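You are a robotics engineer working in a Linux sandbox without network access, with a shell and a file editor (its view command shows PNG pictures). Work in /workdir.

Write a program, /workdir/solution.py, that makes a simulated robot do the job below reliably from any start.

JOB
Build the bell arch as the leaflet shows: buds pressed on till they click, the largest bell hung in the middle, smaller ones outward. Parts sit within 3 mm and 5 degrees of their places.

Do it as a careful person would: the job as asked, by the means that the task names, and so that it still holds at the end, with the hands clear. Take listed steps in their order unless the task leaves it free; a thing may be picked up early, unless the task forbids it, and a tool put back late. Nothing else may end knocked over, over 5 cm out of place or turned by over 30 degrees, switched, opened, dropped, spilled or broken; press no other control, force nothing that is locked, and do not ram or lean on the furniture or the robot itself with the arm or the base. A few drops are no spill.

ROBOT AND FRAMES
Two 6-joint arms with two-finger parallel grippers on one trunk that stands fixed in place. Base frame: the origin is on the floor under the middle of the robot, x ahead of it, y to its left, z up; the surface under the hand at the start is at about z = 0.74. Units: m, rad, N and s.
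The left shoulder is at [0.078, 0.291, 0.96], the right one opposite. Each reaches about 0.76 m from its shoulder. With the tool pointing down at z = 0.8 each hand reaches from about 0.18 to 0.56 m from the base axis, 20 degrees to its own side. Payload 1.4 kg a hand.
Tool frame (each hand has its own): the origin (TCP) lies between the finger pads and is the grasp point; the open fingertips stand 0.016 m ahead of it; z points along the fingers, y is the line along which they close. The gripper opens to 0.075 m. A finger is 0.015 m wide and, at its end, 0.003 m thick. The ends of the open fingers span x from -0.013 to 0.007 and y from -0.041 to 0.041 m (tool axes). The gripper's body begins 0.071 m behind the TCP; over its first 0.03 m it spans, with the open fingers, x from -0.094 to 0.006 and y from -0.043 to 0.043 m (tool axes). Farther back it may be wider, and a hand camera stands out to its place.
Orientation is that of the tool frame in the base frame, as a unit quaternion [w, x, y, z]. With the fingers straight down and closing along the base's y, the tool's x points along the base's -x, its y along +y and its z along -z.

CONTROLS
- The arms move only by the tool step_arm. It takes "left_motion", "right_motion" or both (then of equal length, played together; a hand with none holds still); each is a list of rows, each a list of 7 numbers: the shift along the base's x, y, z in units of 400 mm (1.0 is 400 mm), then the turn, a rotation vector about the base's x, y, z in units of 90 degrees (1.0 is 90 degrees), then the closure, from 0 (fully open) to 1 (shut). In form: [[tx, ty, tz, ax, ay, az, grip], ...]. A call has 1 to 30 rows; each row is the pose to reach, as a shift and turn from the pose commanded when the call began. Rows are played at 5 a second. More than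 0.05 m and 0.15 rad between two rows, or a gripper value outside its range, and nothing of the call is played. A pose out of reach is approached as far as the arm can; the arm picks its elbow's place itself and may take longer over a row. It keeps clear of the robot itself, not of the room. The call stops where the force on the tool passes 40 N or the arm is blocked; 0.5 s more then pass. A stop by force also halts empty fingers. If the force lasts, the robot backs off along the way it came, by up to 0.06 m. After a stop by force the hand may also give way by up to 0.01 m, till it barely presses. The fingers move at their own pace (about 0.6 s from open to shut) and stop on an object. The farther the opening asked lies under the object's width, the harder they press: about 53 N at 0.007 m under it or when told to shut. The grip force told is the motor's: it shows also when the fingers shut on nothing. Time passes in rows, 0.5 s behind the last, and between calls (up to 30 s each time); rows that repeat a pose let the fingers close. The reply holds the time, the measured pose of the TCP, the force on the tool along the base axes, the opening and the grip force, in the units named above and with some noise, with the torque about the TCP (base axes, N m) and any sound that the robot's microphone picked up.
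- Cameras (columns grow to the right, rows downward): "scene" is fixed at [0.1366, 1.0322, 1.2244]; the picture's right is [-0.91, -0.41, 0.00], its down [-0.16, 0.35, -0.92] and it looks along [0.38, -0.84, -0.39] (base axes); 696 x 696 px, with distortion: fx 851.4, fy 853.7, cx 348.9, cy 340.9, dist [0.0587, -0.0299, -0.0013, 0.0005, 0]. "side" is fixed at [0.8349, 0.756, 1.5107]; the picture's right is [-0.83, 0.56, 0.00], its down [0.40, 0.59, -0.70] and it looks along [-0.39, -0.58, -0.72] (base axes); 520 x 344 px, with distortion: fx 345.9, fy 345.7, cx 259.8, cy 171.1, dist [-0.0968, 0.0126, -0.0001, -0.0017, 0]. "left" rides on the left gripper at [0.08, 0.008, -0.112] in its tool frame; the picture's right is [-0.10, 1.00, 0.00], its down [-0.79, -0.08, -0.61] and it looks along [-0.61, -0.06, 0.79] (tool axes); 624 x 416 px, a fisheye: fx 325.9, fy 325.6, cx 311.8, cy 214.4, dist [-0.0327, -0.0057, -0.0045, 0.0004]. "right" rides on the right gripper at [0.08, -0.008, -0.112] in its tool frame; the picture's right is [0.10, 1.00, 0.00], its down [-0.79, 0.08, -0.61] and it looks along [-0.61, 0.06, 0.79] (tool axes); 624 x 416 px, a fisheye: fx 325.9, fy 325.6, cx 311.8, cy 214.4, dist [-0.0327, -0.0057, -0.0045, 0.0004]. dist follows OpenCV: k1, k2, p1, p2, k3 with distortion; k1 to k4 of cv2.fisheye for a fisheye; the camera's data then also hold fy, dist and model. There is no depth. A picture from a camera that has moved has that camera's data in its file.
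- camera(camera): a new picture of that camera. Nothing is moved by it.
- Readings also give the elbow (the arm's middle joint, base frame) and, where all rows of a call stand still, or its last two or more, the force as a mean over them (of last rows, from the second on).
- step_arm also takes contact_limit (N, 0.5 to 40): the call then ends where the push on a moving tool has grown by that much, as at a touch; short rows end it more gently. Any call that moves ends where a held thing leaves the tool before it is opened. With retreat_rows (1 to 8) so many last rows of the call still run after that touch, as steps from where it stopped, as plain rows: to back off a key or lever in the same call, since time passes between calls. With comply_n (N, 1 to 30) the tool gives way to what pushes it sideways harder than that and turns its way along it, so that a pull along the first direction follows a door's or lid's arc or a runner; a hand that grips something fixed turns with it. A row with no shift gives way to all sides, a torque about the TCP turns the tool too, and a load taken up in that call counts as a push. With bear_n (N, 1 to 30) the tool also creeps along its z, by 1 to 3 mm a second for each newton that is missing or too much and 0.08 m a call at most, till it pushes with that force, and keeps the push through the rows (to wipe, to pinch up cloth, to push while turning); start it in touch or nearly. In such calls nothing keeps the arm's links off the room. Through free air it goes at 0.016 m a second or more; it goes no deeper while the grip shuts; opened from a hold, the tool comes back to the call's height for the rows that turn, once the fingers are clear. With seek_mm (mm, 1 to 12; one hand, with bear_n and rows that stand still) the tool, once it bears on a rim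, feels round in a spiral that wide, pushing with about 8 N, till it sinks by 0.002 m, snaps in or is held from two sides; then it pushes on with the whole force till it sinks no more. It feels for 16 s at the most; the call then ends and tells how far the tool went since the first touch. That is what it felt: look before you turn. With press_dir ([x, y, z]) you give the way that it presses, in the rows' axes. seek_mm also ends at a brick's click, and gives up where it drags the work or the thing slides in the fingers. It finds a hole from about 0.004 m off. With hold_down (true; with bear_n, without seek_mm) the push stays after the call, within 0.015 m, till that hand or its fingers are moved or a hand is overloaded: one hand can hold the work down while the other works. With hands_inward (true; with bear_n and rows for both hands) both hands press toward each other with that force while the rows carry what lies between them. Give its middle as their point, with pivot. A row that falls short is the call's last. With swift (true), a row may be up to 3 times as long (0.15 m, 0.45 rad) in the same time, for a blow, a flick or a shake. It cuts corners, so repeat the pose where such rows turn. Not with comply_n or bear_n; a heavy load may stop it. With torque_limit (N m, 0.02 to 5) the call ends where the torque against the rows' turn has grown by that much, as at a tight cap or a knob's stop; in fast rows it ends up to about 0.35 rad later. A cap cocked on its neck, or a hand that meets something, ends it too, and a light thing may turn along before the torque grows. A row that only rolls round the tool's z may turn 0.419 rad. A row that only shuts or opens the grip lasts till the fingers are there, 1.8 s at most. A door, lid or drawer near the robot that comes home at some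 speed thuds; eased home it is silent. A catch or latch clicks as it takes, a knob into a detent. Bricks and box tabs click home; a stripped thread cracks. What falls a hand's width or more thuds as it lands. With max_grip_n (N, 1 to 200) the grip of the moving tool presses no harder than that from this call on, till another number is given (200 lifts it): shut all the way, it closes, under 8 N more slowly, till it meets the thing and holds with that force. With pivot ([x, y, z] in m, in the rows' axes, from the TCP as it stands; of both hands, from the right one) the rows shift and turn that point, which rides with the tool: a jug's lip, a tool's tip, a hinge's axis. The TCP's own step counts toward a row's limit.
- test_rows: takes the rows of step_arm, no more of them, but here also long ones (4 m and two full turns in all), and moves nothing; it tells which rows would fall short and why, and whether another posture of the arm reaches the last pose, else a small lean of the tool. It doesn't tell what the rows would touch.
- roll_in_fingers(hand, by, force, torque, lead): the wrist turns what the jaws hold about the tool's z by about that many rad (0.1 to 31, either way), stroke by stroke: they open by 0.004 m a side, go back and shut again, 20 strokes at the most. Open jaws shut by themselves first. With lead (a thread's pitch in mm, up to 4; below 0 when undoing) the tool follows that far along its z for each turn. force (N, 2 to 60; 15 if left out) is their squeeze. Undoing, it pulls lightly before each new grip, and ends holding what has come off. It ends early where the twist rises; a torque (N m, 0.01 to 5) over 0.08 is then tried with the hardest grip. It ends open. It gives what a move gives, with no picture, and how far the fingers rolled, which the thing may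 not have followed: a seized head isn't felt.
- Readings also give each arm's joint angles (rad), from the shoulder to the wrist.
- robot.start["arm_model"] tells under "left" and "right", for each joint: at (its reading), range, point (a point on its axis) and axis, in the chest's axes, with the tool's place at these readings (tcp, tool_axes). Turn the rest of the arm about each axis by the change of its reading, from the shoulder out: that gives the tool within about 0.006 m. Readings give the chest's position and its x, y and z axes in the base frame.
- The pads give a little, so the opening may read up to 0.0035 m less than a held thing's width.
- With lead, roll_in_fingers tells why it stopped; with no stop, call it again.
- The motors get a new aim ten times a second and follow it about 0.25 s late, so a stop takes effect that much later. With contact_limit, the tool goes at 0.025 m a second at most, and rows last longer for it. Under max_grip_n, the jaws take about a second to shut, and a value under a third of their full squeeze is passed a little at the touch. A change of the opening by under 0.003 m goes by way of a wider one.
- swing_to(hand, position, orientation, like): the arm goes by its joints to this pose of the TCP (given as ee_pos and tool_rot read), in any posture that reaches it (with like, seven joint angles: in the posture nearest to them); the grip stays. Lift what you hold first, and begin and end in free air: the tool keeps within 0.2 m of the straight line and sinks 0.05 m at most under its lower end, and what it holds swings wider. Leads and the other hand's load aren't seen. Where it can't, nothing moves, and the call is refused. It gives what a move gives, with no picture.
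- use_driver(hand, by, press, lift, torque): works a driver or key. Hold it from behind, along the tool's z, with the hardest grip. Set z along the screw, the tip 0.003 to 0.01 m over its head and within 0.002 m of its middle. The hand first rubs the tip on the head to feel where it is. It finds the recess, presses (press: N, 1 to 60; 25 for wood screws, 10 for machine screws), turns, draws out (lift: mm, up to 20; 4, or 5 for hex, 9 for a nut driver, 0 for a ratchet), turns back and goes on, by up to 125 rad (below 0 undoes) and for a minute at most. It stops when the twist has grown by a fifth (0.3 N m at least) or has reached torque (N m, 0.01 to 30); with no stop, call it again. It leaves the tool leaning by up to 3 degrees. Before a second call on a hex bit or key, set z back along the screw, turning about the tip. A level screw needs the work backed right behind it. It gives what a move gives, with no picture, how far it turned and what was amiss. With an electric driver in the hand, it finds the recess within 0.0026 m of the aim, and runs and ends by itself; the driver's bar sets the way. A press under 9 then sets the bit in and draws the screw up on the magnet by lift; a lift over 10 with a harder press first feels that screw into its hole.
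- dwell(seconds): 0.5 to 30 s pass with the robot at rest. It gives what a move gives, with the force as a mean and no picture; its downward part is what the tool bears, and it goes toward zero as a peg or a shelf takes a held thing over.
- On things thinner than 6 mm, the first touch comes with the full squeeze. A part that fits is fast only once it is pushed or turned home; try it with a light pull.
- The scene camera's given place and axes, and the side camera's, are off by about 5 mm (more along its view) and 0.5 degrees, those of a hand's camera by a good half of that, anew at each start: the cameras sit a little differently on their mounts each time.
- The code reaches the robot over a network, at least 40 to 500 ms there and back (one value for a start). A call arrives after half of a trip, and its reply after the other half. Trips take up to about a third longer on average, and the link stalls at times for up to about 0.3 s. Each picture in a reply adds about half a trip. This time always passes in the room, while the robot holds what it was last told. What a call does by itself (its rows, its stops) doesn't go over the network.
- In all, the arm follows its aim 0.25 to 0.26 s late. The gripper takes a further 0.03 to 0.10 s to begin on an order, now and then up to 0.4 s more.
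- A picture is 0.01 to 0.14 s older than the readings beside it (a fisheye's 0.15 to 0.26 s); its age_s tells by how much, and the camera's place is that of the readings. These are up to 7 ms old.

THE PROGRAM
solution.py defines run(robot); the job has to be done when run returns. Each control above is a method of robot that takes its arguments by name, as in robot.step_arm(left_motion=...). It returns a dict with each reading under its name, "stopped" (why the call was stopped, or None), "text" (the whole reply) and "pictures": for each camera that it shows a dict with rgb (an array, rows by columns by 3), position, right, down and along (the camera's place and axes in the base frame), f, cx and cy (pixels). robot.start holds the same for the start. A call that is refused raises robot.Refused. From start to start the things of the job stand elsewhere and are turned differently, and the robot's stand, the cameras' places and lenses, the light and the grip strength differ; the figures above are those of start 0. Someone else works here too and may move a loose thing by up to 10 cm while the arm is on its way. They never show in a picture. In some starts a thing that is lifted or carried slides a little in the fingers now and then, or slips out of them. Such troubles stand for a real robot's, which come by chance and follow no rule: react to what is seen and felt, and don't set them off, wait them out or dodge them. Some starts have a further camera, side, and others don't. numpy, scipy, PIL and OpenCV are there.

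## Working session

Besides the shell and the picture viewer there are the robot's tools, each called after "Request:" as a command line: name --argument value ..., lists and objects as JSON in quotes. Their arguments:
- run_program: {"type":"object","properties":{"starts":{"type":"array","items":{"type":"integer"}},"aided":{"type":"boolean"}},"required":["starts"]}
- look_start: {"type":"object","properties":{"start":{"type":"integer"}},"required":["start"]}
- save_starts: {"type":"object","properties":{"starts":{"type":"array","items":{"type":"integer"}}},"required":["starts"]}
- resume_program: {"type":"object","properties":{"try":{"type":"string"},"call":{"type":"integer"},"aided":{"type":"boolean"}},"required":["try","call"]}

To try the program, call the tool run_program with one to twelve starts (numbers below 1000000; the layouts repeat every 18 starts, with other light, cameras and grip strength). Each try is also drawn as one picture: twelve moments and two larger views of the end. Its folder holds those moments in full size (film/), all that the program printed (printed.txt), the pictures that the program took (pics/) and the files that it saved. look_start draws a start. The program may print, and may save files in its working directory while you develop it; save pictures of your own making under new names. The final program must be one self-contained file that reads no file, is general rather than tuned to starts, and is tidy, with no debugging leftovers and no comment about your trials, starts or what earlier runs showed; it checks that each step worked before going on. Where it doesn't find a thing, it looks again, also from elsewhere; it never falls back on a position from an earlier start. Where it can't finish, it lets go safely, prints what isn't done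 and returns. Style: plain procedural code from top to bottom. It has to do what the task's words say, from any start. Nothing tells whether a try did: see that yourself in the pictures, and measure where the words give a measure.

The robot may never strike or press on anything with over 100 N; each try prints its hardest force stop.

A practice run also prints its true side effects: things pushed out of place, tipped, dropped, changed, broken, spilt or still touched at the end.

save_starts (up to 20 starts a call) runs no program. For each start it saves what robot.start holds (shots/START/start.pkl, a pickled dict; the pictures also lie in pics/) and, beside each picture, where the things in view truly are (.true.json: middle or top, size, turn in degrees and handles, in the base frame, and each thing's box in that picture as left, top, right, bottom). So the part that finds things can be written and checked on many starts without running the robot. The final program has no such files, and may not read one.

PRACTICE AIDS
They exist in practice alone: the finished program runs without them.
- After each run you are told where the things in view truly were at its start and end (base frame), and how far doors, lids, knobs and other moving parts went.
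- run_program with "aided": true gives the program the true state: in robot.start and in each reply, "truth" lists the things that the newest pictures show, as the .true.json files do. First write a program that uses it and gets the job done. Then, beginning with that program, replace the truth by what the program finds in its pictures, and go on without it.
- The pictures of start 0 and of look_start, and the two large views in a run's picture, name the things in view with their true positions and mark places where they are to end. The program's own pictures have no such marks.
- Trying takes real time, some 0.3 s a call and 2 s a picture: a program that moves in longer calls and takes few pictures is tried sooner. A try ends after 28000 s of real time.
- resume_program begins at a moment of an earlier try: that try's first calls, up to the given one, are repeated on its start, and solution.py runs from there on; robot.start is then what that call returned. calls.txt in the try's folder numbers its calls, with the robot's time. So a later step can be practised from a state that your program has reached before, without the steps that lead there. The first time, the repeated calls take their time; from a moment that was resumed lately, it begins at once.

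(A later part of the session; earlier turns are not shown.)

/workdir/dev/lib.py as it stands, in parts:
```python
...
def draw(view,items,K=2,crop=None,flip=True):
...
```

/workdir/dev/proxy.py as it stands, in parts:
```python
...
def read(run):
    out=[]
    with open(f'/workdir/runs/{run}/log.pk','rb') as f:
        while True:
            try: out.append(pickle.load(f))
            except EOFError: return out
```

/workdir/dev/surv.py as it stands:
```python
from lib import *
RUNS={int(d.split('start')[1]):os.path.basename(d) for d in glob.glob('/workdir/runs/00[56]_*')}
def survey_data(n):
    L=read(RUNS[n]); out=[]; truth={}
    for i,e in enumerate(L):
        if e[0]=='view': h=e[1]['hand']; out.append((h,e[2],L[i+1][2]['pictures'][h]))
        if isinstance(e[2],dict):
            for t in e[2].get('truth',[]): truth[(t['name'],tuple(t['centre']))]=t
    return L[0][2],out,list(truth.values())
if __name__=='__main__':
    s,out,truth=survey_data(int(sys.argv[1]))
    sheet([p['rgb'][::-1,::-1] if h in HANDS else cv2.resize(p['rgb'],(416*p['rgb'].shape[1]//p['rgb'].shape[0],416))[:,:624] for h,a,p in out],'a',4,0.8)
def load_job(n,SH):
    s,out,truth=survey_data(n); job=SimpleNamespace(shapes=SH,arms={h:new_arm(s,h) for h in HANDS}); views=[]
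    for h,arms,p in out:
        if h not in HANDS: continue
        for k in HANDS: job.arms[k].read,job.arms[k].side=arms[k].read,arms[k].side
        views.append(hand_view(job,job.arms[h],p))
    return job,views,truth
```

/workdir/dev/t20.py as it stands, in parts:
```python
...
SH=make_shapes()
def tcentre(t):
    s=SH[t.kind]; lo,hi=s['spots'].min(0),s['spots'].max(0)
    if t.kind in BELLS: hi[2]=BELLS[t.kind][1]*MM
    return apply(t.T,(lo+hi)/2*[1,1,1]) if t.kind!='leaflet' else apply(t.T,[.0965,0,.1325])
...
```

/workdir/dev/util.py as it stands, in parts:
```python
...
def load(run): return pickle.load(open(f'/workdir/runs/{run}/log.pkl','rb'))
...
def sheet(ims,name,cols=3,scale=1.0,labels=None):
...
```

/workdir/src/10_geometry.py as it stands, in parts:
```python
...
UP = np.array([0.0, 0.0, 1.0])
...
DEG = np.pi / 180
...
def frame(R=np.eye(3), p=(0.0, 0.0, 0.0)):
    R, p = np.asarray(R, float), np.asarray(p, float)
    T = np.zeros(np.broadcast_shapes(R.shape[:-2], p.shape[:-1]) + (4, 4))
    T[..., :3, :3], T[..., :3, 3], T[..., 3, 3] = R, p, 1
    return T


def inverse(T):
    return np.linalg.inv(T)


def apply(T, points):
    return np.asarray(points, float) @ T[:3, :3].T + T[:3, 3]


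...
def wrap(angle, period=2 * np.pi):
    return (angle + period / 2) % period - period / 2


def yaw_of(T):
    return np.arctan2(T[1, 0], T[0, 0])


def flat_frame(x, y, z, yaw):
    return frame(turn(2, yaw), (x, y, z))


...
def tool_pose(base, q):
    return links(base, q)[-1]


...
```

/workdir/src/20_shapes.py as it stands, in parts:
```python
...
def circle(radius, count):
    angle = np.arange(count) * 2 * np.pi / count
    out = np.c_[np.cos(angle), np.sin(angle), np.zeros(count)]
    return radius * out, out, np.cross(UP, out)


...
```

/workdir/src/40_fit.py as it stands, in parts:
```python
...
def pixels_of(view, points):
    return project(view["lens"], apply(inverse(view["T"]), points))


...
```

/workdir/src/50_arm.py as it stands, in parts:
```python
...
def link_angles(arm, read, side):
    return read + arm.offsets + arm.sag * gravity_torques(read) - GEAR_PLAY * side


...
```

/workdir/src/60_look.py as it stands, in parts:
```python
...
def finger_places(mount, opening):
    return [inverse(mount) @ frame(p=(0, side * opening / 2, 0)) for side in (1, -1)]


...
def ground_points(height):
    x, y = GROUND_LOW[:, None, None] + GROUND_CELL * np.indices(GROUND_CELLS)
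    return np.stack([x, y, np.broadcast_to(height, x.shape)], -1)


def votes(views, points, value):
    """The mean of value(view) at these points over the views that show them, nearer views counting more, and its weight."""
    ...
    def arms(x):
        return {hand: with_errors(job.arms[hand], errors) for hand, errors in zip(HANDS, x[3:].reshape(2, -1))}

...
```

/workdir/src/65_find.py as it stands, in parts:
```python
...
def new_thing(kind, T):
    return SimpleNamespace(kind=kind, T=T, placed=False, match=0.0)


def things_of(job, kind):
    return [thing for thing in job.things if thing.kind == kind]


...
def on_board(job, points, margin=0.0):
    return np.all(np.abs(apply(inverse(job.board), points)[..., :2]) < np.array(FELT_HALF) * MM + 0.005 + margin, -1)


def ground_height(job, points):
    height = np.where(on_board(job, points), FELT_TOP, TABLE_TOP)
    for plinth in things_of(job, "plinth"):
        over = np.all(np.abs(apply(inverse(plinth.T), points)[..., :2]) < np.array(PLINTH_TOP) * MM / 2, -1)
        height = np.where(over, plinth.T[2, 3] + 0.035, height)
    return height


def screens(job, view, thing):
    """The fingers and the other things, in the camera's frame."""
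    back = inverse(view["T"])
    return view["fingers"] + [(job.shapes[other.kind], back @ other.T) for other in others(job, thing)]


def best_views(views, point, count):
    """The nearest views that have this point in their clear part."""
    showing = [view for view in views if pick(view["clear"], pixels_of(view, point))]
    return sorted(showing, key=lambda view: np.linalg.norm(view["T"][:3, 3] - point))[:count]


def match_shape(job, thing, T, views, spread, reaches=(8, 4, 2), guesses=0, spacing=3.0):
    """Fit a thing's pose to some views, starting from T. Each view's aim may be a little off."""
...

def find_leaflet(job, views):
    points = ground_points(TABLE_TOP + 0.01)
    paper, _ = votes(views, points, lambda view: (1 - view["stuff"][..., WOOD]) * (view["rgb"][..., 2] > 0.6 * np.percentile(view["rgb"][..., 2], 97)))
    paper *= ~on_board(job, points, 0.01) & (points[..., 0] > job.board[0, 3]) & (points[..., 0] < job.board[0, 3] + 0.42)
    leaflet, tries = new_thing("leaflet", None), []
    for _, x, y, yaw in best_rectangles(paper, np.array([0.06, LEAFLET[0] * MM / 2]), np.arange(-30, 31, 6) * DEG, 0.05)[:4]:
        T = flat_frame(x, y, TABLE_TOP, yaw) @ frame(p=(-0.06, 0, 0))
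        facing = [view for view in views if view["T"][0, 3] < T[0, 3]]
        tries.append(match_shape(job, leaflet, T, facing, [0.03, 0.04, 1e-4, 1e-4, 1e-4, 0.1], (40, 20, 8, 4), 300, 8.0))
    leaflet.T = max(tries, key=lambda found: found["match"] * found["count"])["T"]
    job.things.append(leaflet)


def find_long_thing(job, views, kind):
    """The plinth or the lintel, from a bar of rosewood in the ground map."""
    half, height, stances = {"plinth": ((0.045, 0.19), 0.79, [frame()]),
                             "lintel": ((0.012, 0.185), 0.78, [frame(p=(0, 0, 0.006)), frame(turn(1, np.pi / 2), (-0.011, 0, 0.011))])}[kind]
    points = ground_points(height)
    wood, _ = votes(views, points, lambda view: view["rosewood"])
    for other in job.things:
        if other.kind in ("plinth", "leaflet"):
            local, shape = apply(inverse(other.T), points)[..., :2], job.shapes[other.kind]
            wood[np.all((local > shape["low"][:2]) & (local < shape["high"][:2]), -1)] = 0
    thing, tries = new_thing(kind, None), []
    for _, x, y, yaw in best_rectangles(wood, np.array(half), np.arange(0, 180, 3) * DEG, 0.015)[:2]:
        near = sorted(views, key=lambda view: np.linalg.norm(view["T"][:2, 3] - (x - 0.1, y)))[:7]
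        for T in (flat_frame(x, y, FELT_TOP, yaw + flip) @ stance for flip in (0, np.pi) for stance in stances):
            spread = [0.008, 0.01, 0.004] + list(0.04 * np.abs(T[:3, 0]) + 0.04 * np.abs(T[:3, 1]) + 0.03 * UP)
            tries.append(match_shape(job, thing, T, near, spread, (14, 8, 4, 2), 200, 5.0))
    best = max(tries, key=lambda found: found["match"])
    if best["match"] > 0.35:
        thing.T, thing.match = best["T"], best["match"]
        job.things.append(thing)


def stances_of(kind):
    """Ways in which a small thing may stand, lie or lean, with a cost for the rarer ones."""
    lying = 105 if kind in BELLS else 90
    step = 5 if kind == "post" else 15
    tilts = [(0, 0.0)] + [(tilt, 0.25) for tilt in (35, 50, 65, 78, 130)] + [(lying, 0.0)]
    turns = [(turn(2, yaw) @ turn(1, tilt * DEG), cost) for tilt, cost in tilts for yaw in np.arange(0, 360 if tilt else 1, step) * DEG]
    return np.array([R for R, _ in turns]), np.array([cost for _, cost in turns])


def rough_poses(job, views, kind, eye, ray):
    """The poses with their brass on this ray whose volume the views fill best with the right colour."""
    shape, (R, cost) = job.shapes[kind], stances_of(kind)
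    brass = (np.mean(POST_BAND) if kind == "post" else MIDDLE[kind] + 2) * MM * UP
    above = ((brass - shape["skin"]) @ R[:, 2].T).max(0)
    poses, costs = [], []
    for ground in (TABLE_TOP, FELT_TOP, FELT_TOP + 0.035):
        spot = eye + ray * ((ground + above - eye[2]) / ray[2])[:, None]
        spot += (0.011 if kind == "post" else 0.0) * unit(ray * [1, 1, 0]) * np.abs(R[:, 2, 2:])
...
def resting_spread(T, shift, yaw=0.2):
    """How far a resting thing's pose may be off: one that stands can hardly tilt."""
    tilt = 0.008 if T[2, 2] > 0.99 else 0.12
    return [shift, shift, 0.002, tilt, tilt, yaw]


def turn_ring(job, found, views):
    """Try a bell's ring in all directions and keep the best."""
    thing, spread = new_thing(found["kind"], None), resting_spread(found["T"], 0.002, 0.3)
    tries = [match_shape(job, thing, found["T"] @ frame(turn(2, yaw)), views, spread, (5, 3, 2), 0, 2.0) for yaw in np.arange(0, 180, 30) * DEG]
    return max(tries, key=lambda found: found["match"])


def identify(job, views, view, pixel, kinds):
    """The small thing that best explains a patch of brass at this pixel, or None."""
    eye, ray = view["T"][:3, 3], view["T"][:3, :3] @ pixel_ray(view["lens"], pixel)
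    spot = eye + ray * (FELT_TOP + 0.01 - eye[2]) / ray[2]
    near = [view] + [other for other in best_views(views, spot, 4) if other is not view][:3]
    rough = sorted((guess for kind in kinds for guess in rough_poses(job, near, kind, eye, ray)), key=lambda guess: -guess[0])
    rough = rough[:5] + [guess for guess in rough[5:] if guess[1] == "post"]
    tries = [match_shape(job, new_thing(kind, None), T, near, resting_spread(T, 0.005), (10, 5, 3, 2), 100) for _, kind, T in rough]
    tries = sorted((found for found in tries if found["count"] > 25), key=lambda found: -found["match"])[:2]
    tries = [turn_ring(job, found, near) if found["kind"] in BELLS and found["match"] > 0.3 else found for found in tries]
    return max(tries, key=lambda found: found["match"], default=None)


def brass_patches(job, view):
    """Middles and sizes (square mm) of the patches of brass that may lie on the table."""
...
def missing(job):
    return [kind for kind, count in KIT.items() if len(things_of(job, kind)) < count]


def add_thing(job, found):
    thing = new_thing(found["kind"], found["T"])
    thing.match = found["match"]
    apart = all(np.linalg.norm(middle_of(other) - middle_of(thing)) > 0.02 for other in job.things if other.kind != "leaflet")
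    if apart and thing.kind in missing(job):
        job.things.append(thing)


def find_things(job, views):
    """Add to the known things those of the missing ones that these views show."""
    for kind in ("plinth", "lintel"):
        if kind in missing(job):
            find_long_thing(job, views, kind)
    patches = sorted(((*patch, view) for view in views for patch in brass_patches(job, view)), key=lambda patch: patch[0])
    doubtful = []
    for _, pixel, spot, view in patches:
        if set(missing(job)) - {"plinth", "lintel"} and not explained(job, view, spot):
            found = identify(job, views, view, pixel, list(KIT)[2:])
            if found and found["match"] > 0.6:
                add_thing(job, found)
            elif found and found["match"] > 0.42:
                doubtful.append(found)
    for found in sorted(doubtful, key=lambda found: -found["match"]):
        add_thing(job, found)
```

View /workdir/tmp/a.png

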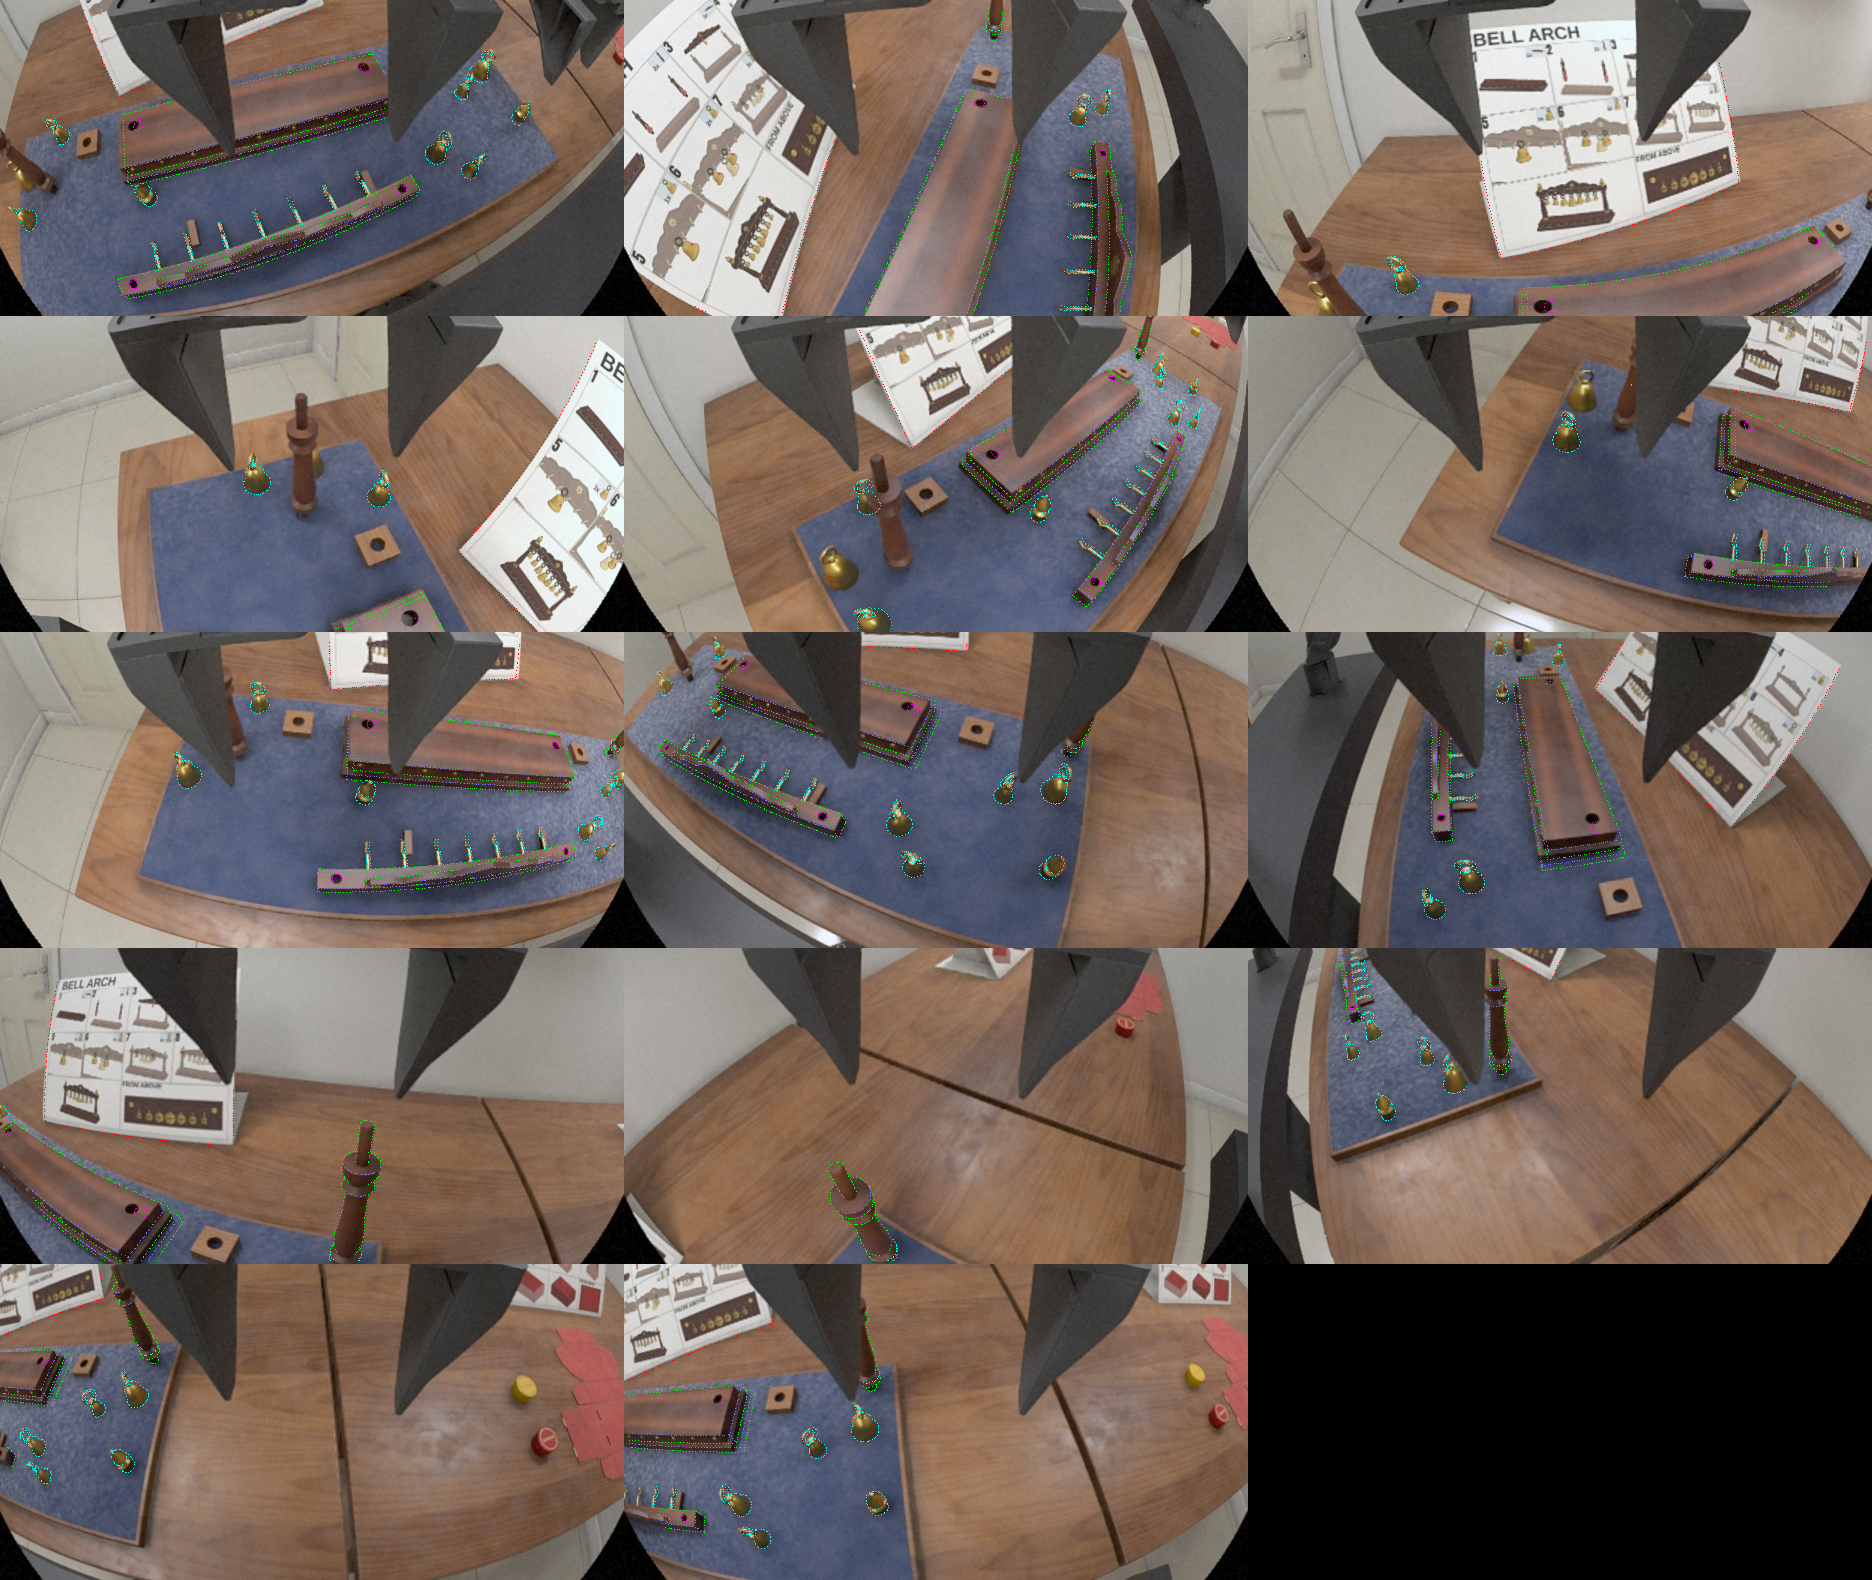

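```bash
cd /workdir; python - <<'E'
p='src/65_find.py'; t=open(p).read()
t=t.replace('''            tries.append(match_shape(job, thing, T, near, spread, (14, 8, 4, 2), 200, 5.0))
    best = max(tries, key=lambda found: found["match"])
    if best["match"] > 0.35:
        thing.T, thing.match = best["T"], best["match"]
        job.things.append(thing)
''','''            tries.append(match_shape(job, thing, T, near, spread, (14, 8, 4, 2), 200, 5.0))
    for shift in 0.007 * circle(1, 4)[0]:
        T = best_match(tries)["T"] @ frame(p=shift)
        tries.append(match_shape(job, thing, T, near, [0.003] * 3 + [0.01] * 3, (4, 3, 2), 0, 5.0))
    if best_match(tries)["match"] > 0.4:
        add_thing(job, best_match(tries))


def find_standing_posts(job, views):
    """Posts on their pegs, from columns of rosewood above everything else."""
    points = np.array([ground_points(height) for height in (0.835, 0.86, 0.885)])
    wood, weight = votes(views, points, lambda view: view["rosewood"])
    column = wood.min(0) * np.minimum(weight.min(0) / 0.3, 1) * on_board(job, points[0], 0.3)
    column[apply(inverse(things_of(job, "leaflet")[0].T), points[0])[..., 0] > 0.02] *= 0.7
    for _ in range(5):
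        spot = points[0][np.unravel_index(np.argmax(cv2.blur(column, (3, 3))), column.shape)]
        column[np.linalg.norm(points[0] - spot, axis=-1) < 0.035] = 0
        T = flat_frame(*spot[:2], ground_height(job, spot), 0.0)
        near = best_views(views, apply(T, 0.08 * UP), 4)
        if near and "post" in missing(job):
            found = match_shape(job, new_thing("post", None), T, near, resting_spread(T, 0.008), (12, 6, 3, 2), 100)
            if found["match"] > 0.45 and found["count"] > 60:
                add_thing(job, found)
''')
t=t.replace('''def find_leaflet(job''','''def best_match(tries):
    return max(tries, key=lambda found: found["match"], default=None)


def find_leaflet(job''').replace('return max(tries, key=lambda found: found["match"])','return best_match(tries)').replace('    return max(tries, key=lambda found: found["match"], default=None)\n\n\ndef brass','    return best_match(tries)\n\n\ndef brass')
t=t.replace('''    patches = sorted(''','''    if "post" in missing(job):
        find_standing_posts(job, views)
    patches = sorted(''').replace('found["match"] > 0.6:','found["match"] > 0.5:').replace('found["match"] > 0.42:','found["match"] > 0.38:')
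t=t.replace('''for other in job.things if other.kind != "leaflet")''','''for other in job.things)''')
open(p,'w').write(t)
E
cd dev; (python t20.py 0 1 2 3 4 5 6 7 > ../tmp/o1.txt 2>&1 &) ; python t20.py 8 11 12 13 14 16 17; sleep 15; cat ../tmp/o1.txt
```

```text
8 1+11s lea0 pli76 lin67 pos65 tin50 lar55 med58 bud53 tin52 med55 sma54 bud59 sma54 pos44 MISSING 
11 1+18s lea0 pli68 lin64 med57 sma55 bud52 tin55 bud55 tin56 med56 lar56 sma53 pos40 MISSING ['post']
12 1+18s lea0[!d7 t0/0 y-0] lin61 pos58[!d6 t0/0 y0] pos61 lar53 bud62 bud58 tin50 med58 sma53[!d7 t0/0 y-2] med55[!d6 t105/106 y0] tin46 sma45 MISSING ['plinth']
13 1+11s lea0 lin69 pos58 bud58 tin53 tin59 sma54 med52 med58 bud62 lar58[!d7 t90/94 y0] sma52 pos56 MISSING ['plinth']
14 1+18s lea0 lin53 pos60 pos61 bud59 tin57 lar50 med51 sma53 med61 bud51[!d4 t12/0 y0] sma48 tin47 MISSING ['plinth']
16 1+27s lea0[!d141 t0/0 y-4] pli49[!d23 t1/0 y0] lin64 pos58 bud54 tin59 bud56 tin51 sma50 lar49 sma46 med45 pos44 med42 MISSING 
17 1+18s lea0 pli73 lin64 med60 med55 sma54 bud55 tin52 lar52 bud54 pos56 tin48 sma43 MISSING ['post']
0 1+30s lea0 pli64 lin66 pos59 bud57 med52 sma50 tin50 tin49 bud49 med49 lar48 sma46 MISSING ['post']
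1 1+14s lea0 pli65 lin64 bud59[!d13 t164/0 y0] med51 tin53 sma56 tin55 med54 lar52 sma50 bud48 MISSING ['post']
2 1+16s lea0 pli64 lin69 pos54 pos62 med50 sma51 bud56 tin51 bud52 lar57 med54 sma47 tin45 MISSING 
3 1+15s lea0 pli66 lin63 pos58 tin60 bud59 med53 bud56 sma55 lar56 sma52 tin60 med58[!d2 t0/0 y-44] pos43 MISSING 
4 1+19s lea0 pli75 lin60 pos65 med52 tin54 bud59 sma60 bud68 med60 pos60 sma48 tin48 lar41[!d25 t121/0 y0] MISSING 
5 1+19s lea0[!d9000 t0/0 y-6] pli63 lin62 pos70 lar56 bud57 med56 sma59 med53[!d7 t0/0 y-1] bud64 sma49 tin44 tin43 MISSING ['post']
6 1+13s lea0[!d7 t0/0 y-1] pli52[!d30 t4/0 y0] lin65 pos69 pos56 sma56 bud63 bud59 sma51 lar58 med60 med53 tin50 tin47 MISSING 
```

```bash
cd /workdir/dev; cat >> t20.py <<'E'
def world(n):
    job,views,truth=load_job(n,SH); job.arms,job.board,job.things=pickle.load(open(f'../tmp/world{n}.pkl','rb'))
    for v in views:
        arm=job.arms[v['hand']]; v['T']=tool_pose(arm.base,link_angles(arm,v['read'],v['side']))@arm.mount
        v['fingers']=[(s,T) for (s,_),T in zip(v['fingers'],finger_places(arm.mount,.075))]
    return job,views,truth
E
cat > t21.py <<'E'
from t20 import *
ims=[]
for n in (12,13,14,16,6,11,17,0,1,5):
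    job,views,truth=world(n)
    w,_=votes(views,ground_points(.79),lambda v:v['rosewood'])
    pts=np.array([ground_points(h) for h in (0.835, 0.86, 0.885)]); wood,weight=votes(views,pts,lambda v:v['rosewood']); col=wood.min(0)*np.minimum(weight.min(0)/.3,1)
    for m in (w,col):
        im=np.dstack([m*255]*3).astype(np.uint8)
        for t in truth:
            if 'post' in t['name']: c=((np.array(t['centre'][:2])-GROUND_LOW)/GROUND_CELL).astype(int); cv2.circle(im,(int(c[1]),int(c[0])),8,(0,255,0) if t['tilt']<5 else (255,0,0),1)
        ims.append(im[::-1,::-1])
sheet(ims,'a',4,1.15)
E
python t21.py
```

```text
(no output)
```

View /workdir/tmp/a.png

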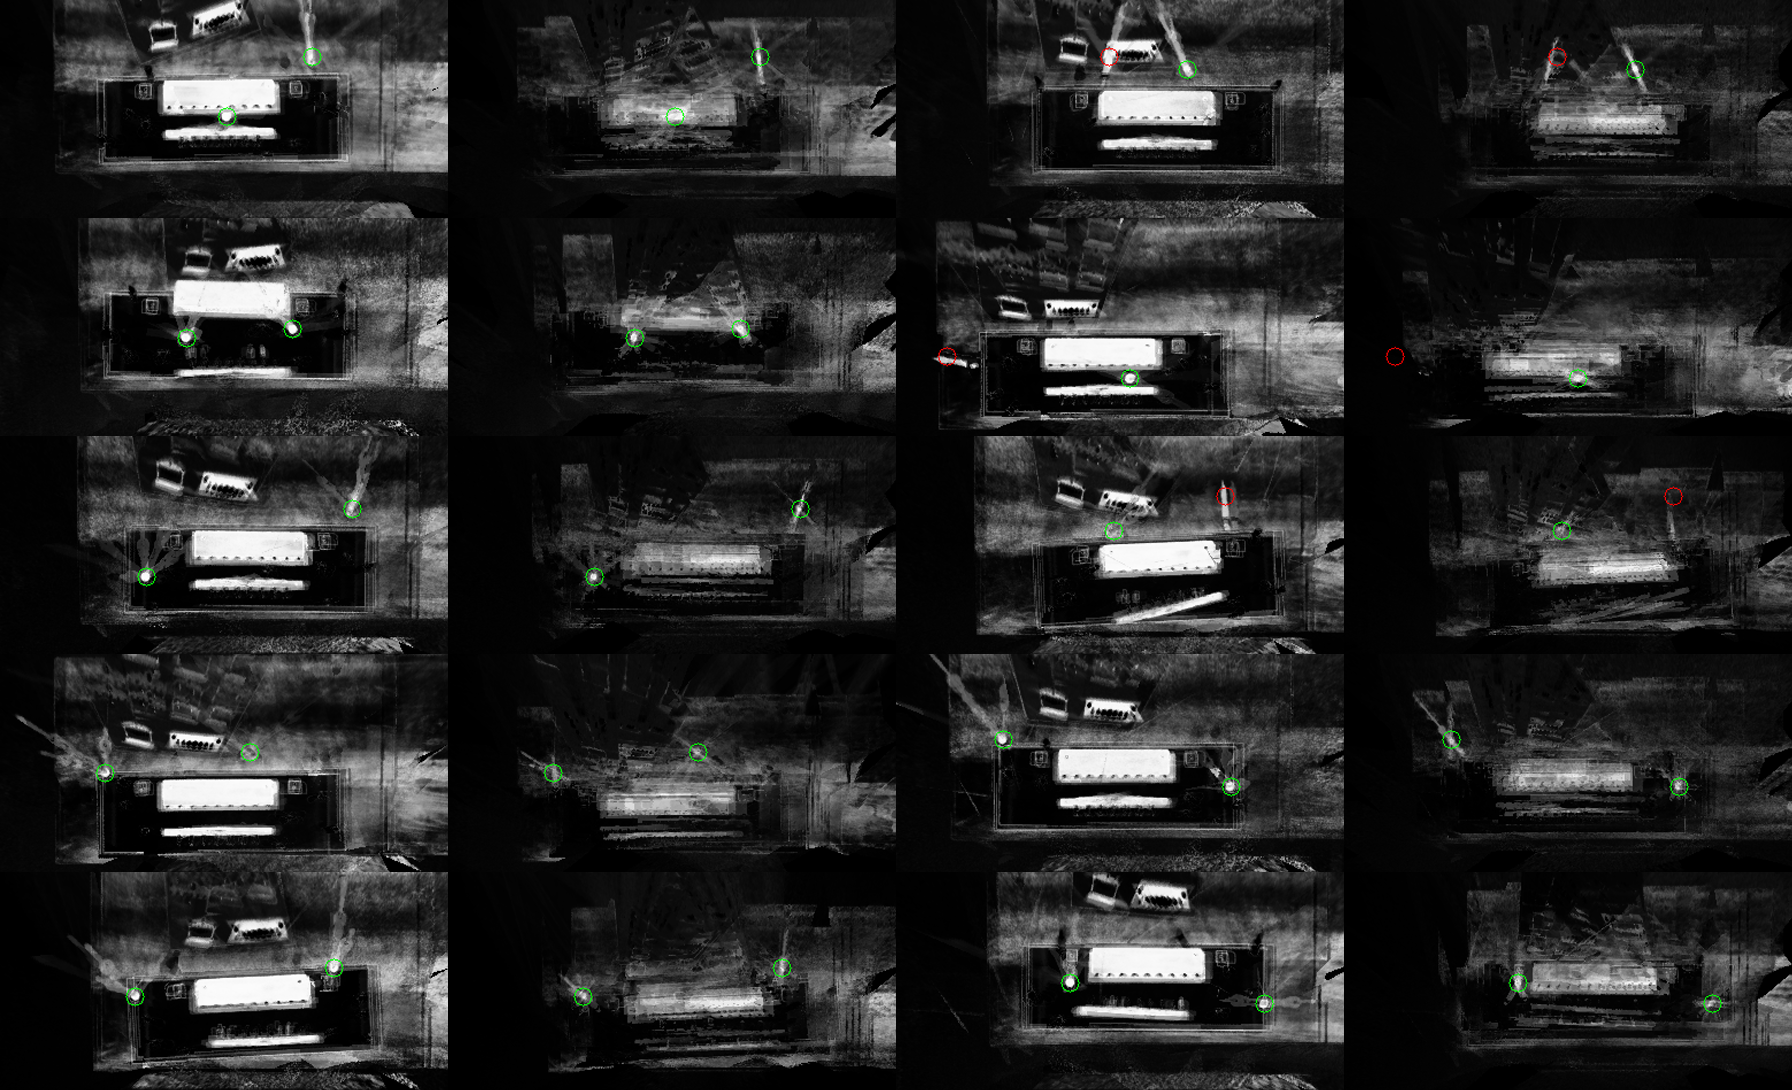

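```bash
cd /workdir; python - <<'E'
p='src/65_find.py'; t=open(p).read()
t=t.replace('((0.045, 0.19), 0.79, [frame()])','((0.056, 0.2), 0.778, [frame()])').replace('((0.012, 0.185), 0.78,','((0.016, 0.19), 0.778,')
a=t.index('def find_standing_posts'); b=t.index('        T = flat_frame(*spot[:2]')
t=t[:a]+'''def without_known_wood(job, view):
    clear = view["clear"].astype(np.uint8)
    for thing in things_of(job, "plinth") + things_of(job, "lintel"):
        for half in (job.shapes[thing.kind]["skin"] * [1, share, 1] + [0, y, 0] for share in [0.25] for y in (-0.14, -0.05, 0.05, 0.14)):
            cv2.fillConvexPoly(clear, cv2.convexHull(pixels_of(view, apply(thing.T, half)).astype(np.int32)), 0)
    return dict(view, clear=clear > 0)


def find_standing_posts(job, views):
    """Posts on their pegs, from slim columns of rosewood."""
    points = np.array([ground_points(height) for height in (0.795, 0.82, 0.845)])
    wood = votes([without_known_wood(job, view) for view in views], points, lambda view: view["rosewood"])[0]
    column = np.sort([cv2.GaussianBlur(layer, (0, 0), 1.5) - 0.8 * cv2.blur(layer, (15, 15)) for layer in wood], 0)[:2].mean(0)
    column *= on_board(job, points[0], 0.3)
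    for _ in range(8):
        spot = points[0][np.unravel_index(np.argmax(column), column.shape)]
        column[np.linalg.norm(points[0] - spot, axis=-1) < 0.025] = 0
'''+t[b:]
open(p,'w').write(t)
E
cd dev; (python t20.py 0 1 2 3 4 5 6 7 > ../tmp/o1.txt 2>&1 &) ; python t20.py 8 11 12 13 14 16 17; sleep 20; cat ../tmp/o1.txt
```

```text
8 1+11s lea0 pli76 lin67 pos65 tin50 lar55 med58 bud53 tin52 med55 sma54 bud59 sma54 pos44 MISSING 
11 1+14s lea0 pli66 lin64 med57 sma55 bud52 tin55 bud55 tin56 med56 lar56 sma53 pos40 MISSING ['post']
12 1+18s lea0[!d7 t0/0 y-0] pli64 lin61 pos61 pos58[!d6 t0/0 y0] lar53 bud62 bud58 tin50 med58 sma53[!d7 t0/0 y-2] med55[!d6 t105/106 y0] tin46 sma45 MISSING 
13 1+13s lea0 pli65 lin69 pos58 bud58 tin53 tin59 sma54 med52 med58 bud62 lar58[!d7 t90/94 y0] sma52 pos56 MISSING 
14 1+21s lea0 pli59 lin53 pos60 pos61 bud59 tin57 lar50 med51 sma53 med61 bud51[!d4 t12/0 y0] sma48 tin47 MISSING 
16 1+36s lea0[!d141 t0/0 y-4] pli70 lin64 pos58 bud54 tin59 bud56 tin51 sma50 lar49 sma46 med45 pos44 med42 MISSING 
17 1+25s lea0 pli73 lin64 pos59 pos60 med60 med55 sma54 bud55 tin52 lar52 bud54 tin48 sma43 MISSING 
0 1+25s lea0 pli64 lin68 pos59 pos55 bud57 med52 sma50 tin50 tin49 bud49 med49 lar48 sma46 MISSING 
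1 1+15s lea0 pli66 lin64 pos53 pos54 bud59[!d13 t164/0 y0] med51 tin53 sma56 tin55 med54 lar55 sma50 bud48 MISSING 
2 1+21s lea0 pli65 lin69 pos54 pos62 med50 sma51 bud56 tin51 bud52 lar57 med54 sma47 tin45 MISSING 
3 1+16s lea0 pli67 lin63 pos58 tin60 bud59 med53 bud56 sma55 lar56 sma52 tin60 med58[!d2 t0/0 y-44] pos43 MISSING 
4 1+22s lea0 pli75 lin60 pos65 pos52 med52 tin54 bud59 sma60 bud68 med60 sma48 tin48 lar41[!d25 t121/0 y0] MISSING 
5 1+26s lea0[!d9000 t0/0 y-6] pli66 lin62 pos69 pos60 lar56 bud57 med56 sma59 med53[!d7 t0/0 y-1] bud64 sma49 tin44 tin43 MISSING 
6 1+19s lea0[!d7 t0/0 y-1] pli71 lin65 pos69 pos56 sma56 bud63 bud59 sma51 lar58 med60 med53 tin50 tin47 MISSING 
```

```bash
cd /workdir/dev; cat > t22.py <<'E'
from t20 import *
ims=[]
def crops(n,p,K=3,C=230,cnt=7):
    job,views,truth=world(n); p=np.array(p); row=[]
    for v in best_views(views,p,cnt):
        im=draw(v,[(SH[t.kind],inverse(v['T'])@t.T,screens(job,v,t)) for t in job.things],K,flip=False); c=(pixels_of(v,p)*K).astype(int)
        row.append(np.pad(im,((C,C),(C,C),(0,0)))[c[1]+C//2:c[1]+C//2+C,c[0]+C//2:c[0]+C//2+C][::-1,::-1])
    return row+[np.zeros((C,C,3),np.uint8)]*(cnt-len(row))
if __name__=='__main__':
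  for n,k in ((11,'post'),(1,'bud'),(3,'medium'),(4,'large')):
    job,views,truth=world(n)
    d=[(min(np.linalg.norm(tcentre(t)-u['centre'])+(.01 if n==3 and abs(wrap(yaw_of(t.T)/DEG-90-u['yaw'],180))>20 else 0) for t in things_of(job,k)),u['centre']) for u in truth if k in u['name']]
    p=max(d)[1]; print(n,p); ims+=crops(n,p,1 if k=='post' else 3)
  job,views,truth=world(16); print([t for t in truth if 'leaflet' in t['name']],job.things[0].T)
  ims+=crops(16,job.things[0].T[:3,3],1)
  sheet(ims,'a',7,1)
E
python t22.py
```

```text
11 [0.531, 0.204, 0.83]
1 [0.234, 0.307, 0.778]
3 [0.205, 0.353, 0.786]
4 [0.456, 0.609, 0.789]
[{'name': 'bell arch leaflet', 'centre': [0.621, 0.448, 0.873], 'size': [0.42, 0.193, 0.265], 'yaw': -90.0, 'tilt': 0, 'foot_top_z': [0.74, 1.005]}] [[ 1.    0.06  0.    0.64]
 [-0.06  1.    0.    0.54]
 [-0.   -0.    1.    0.74]
 [ 0.    0.    0.    1.  ]]
```

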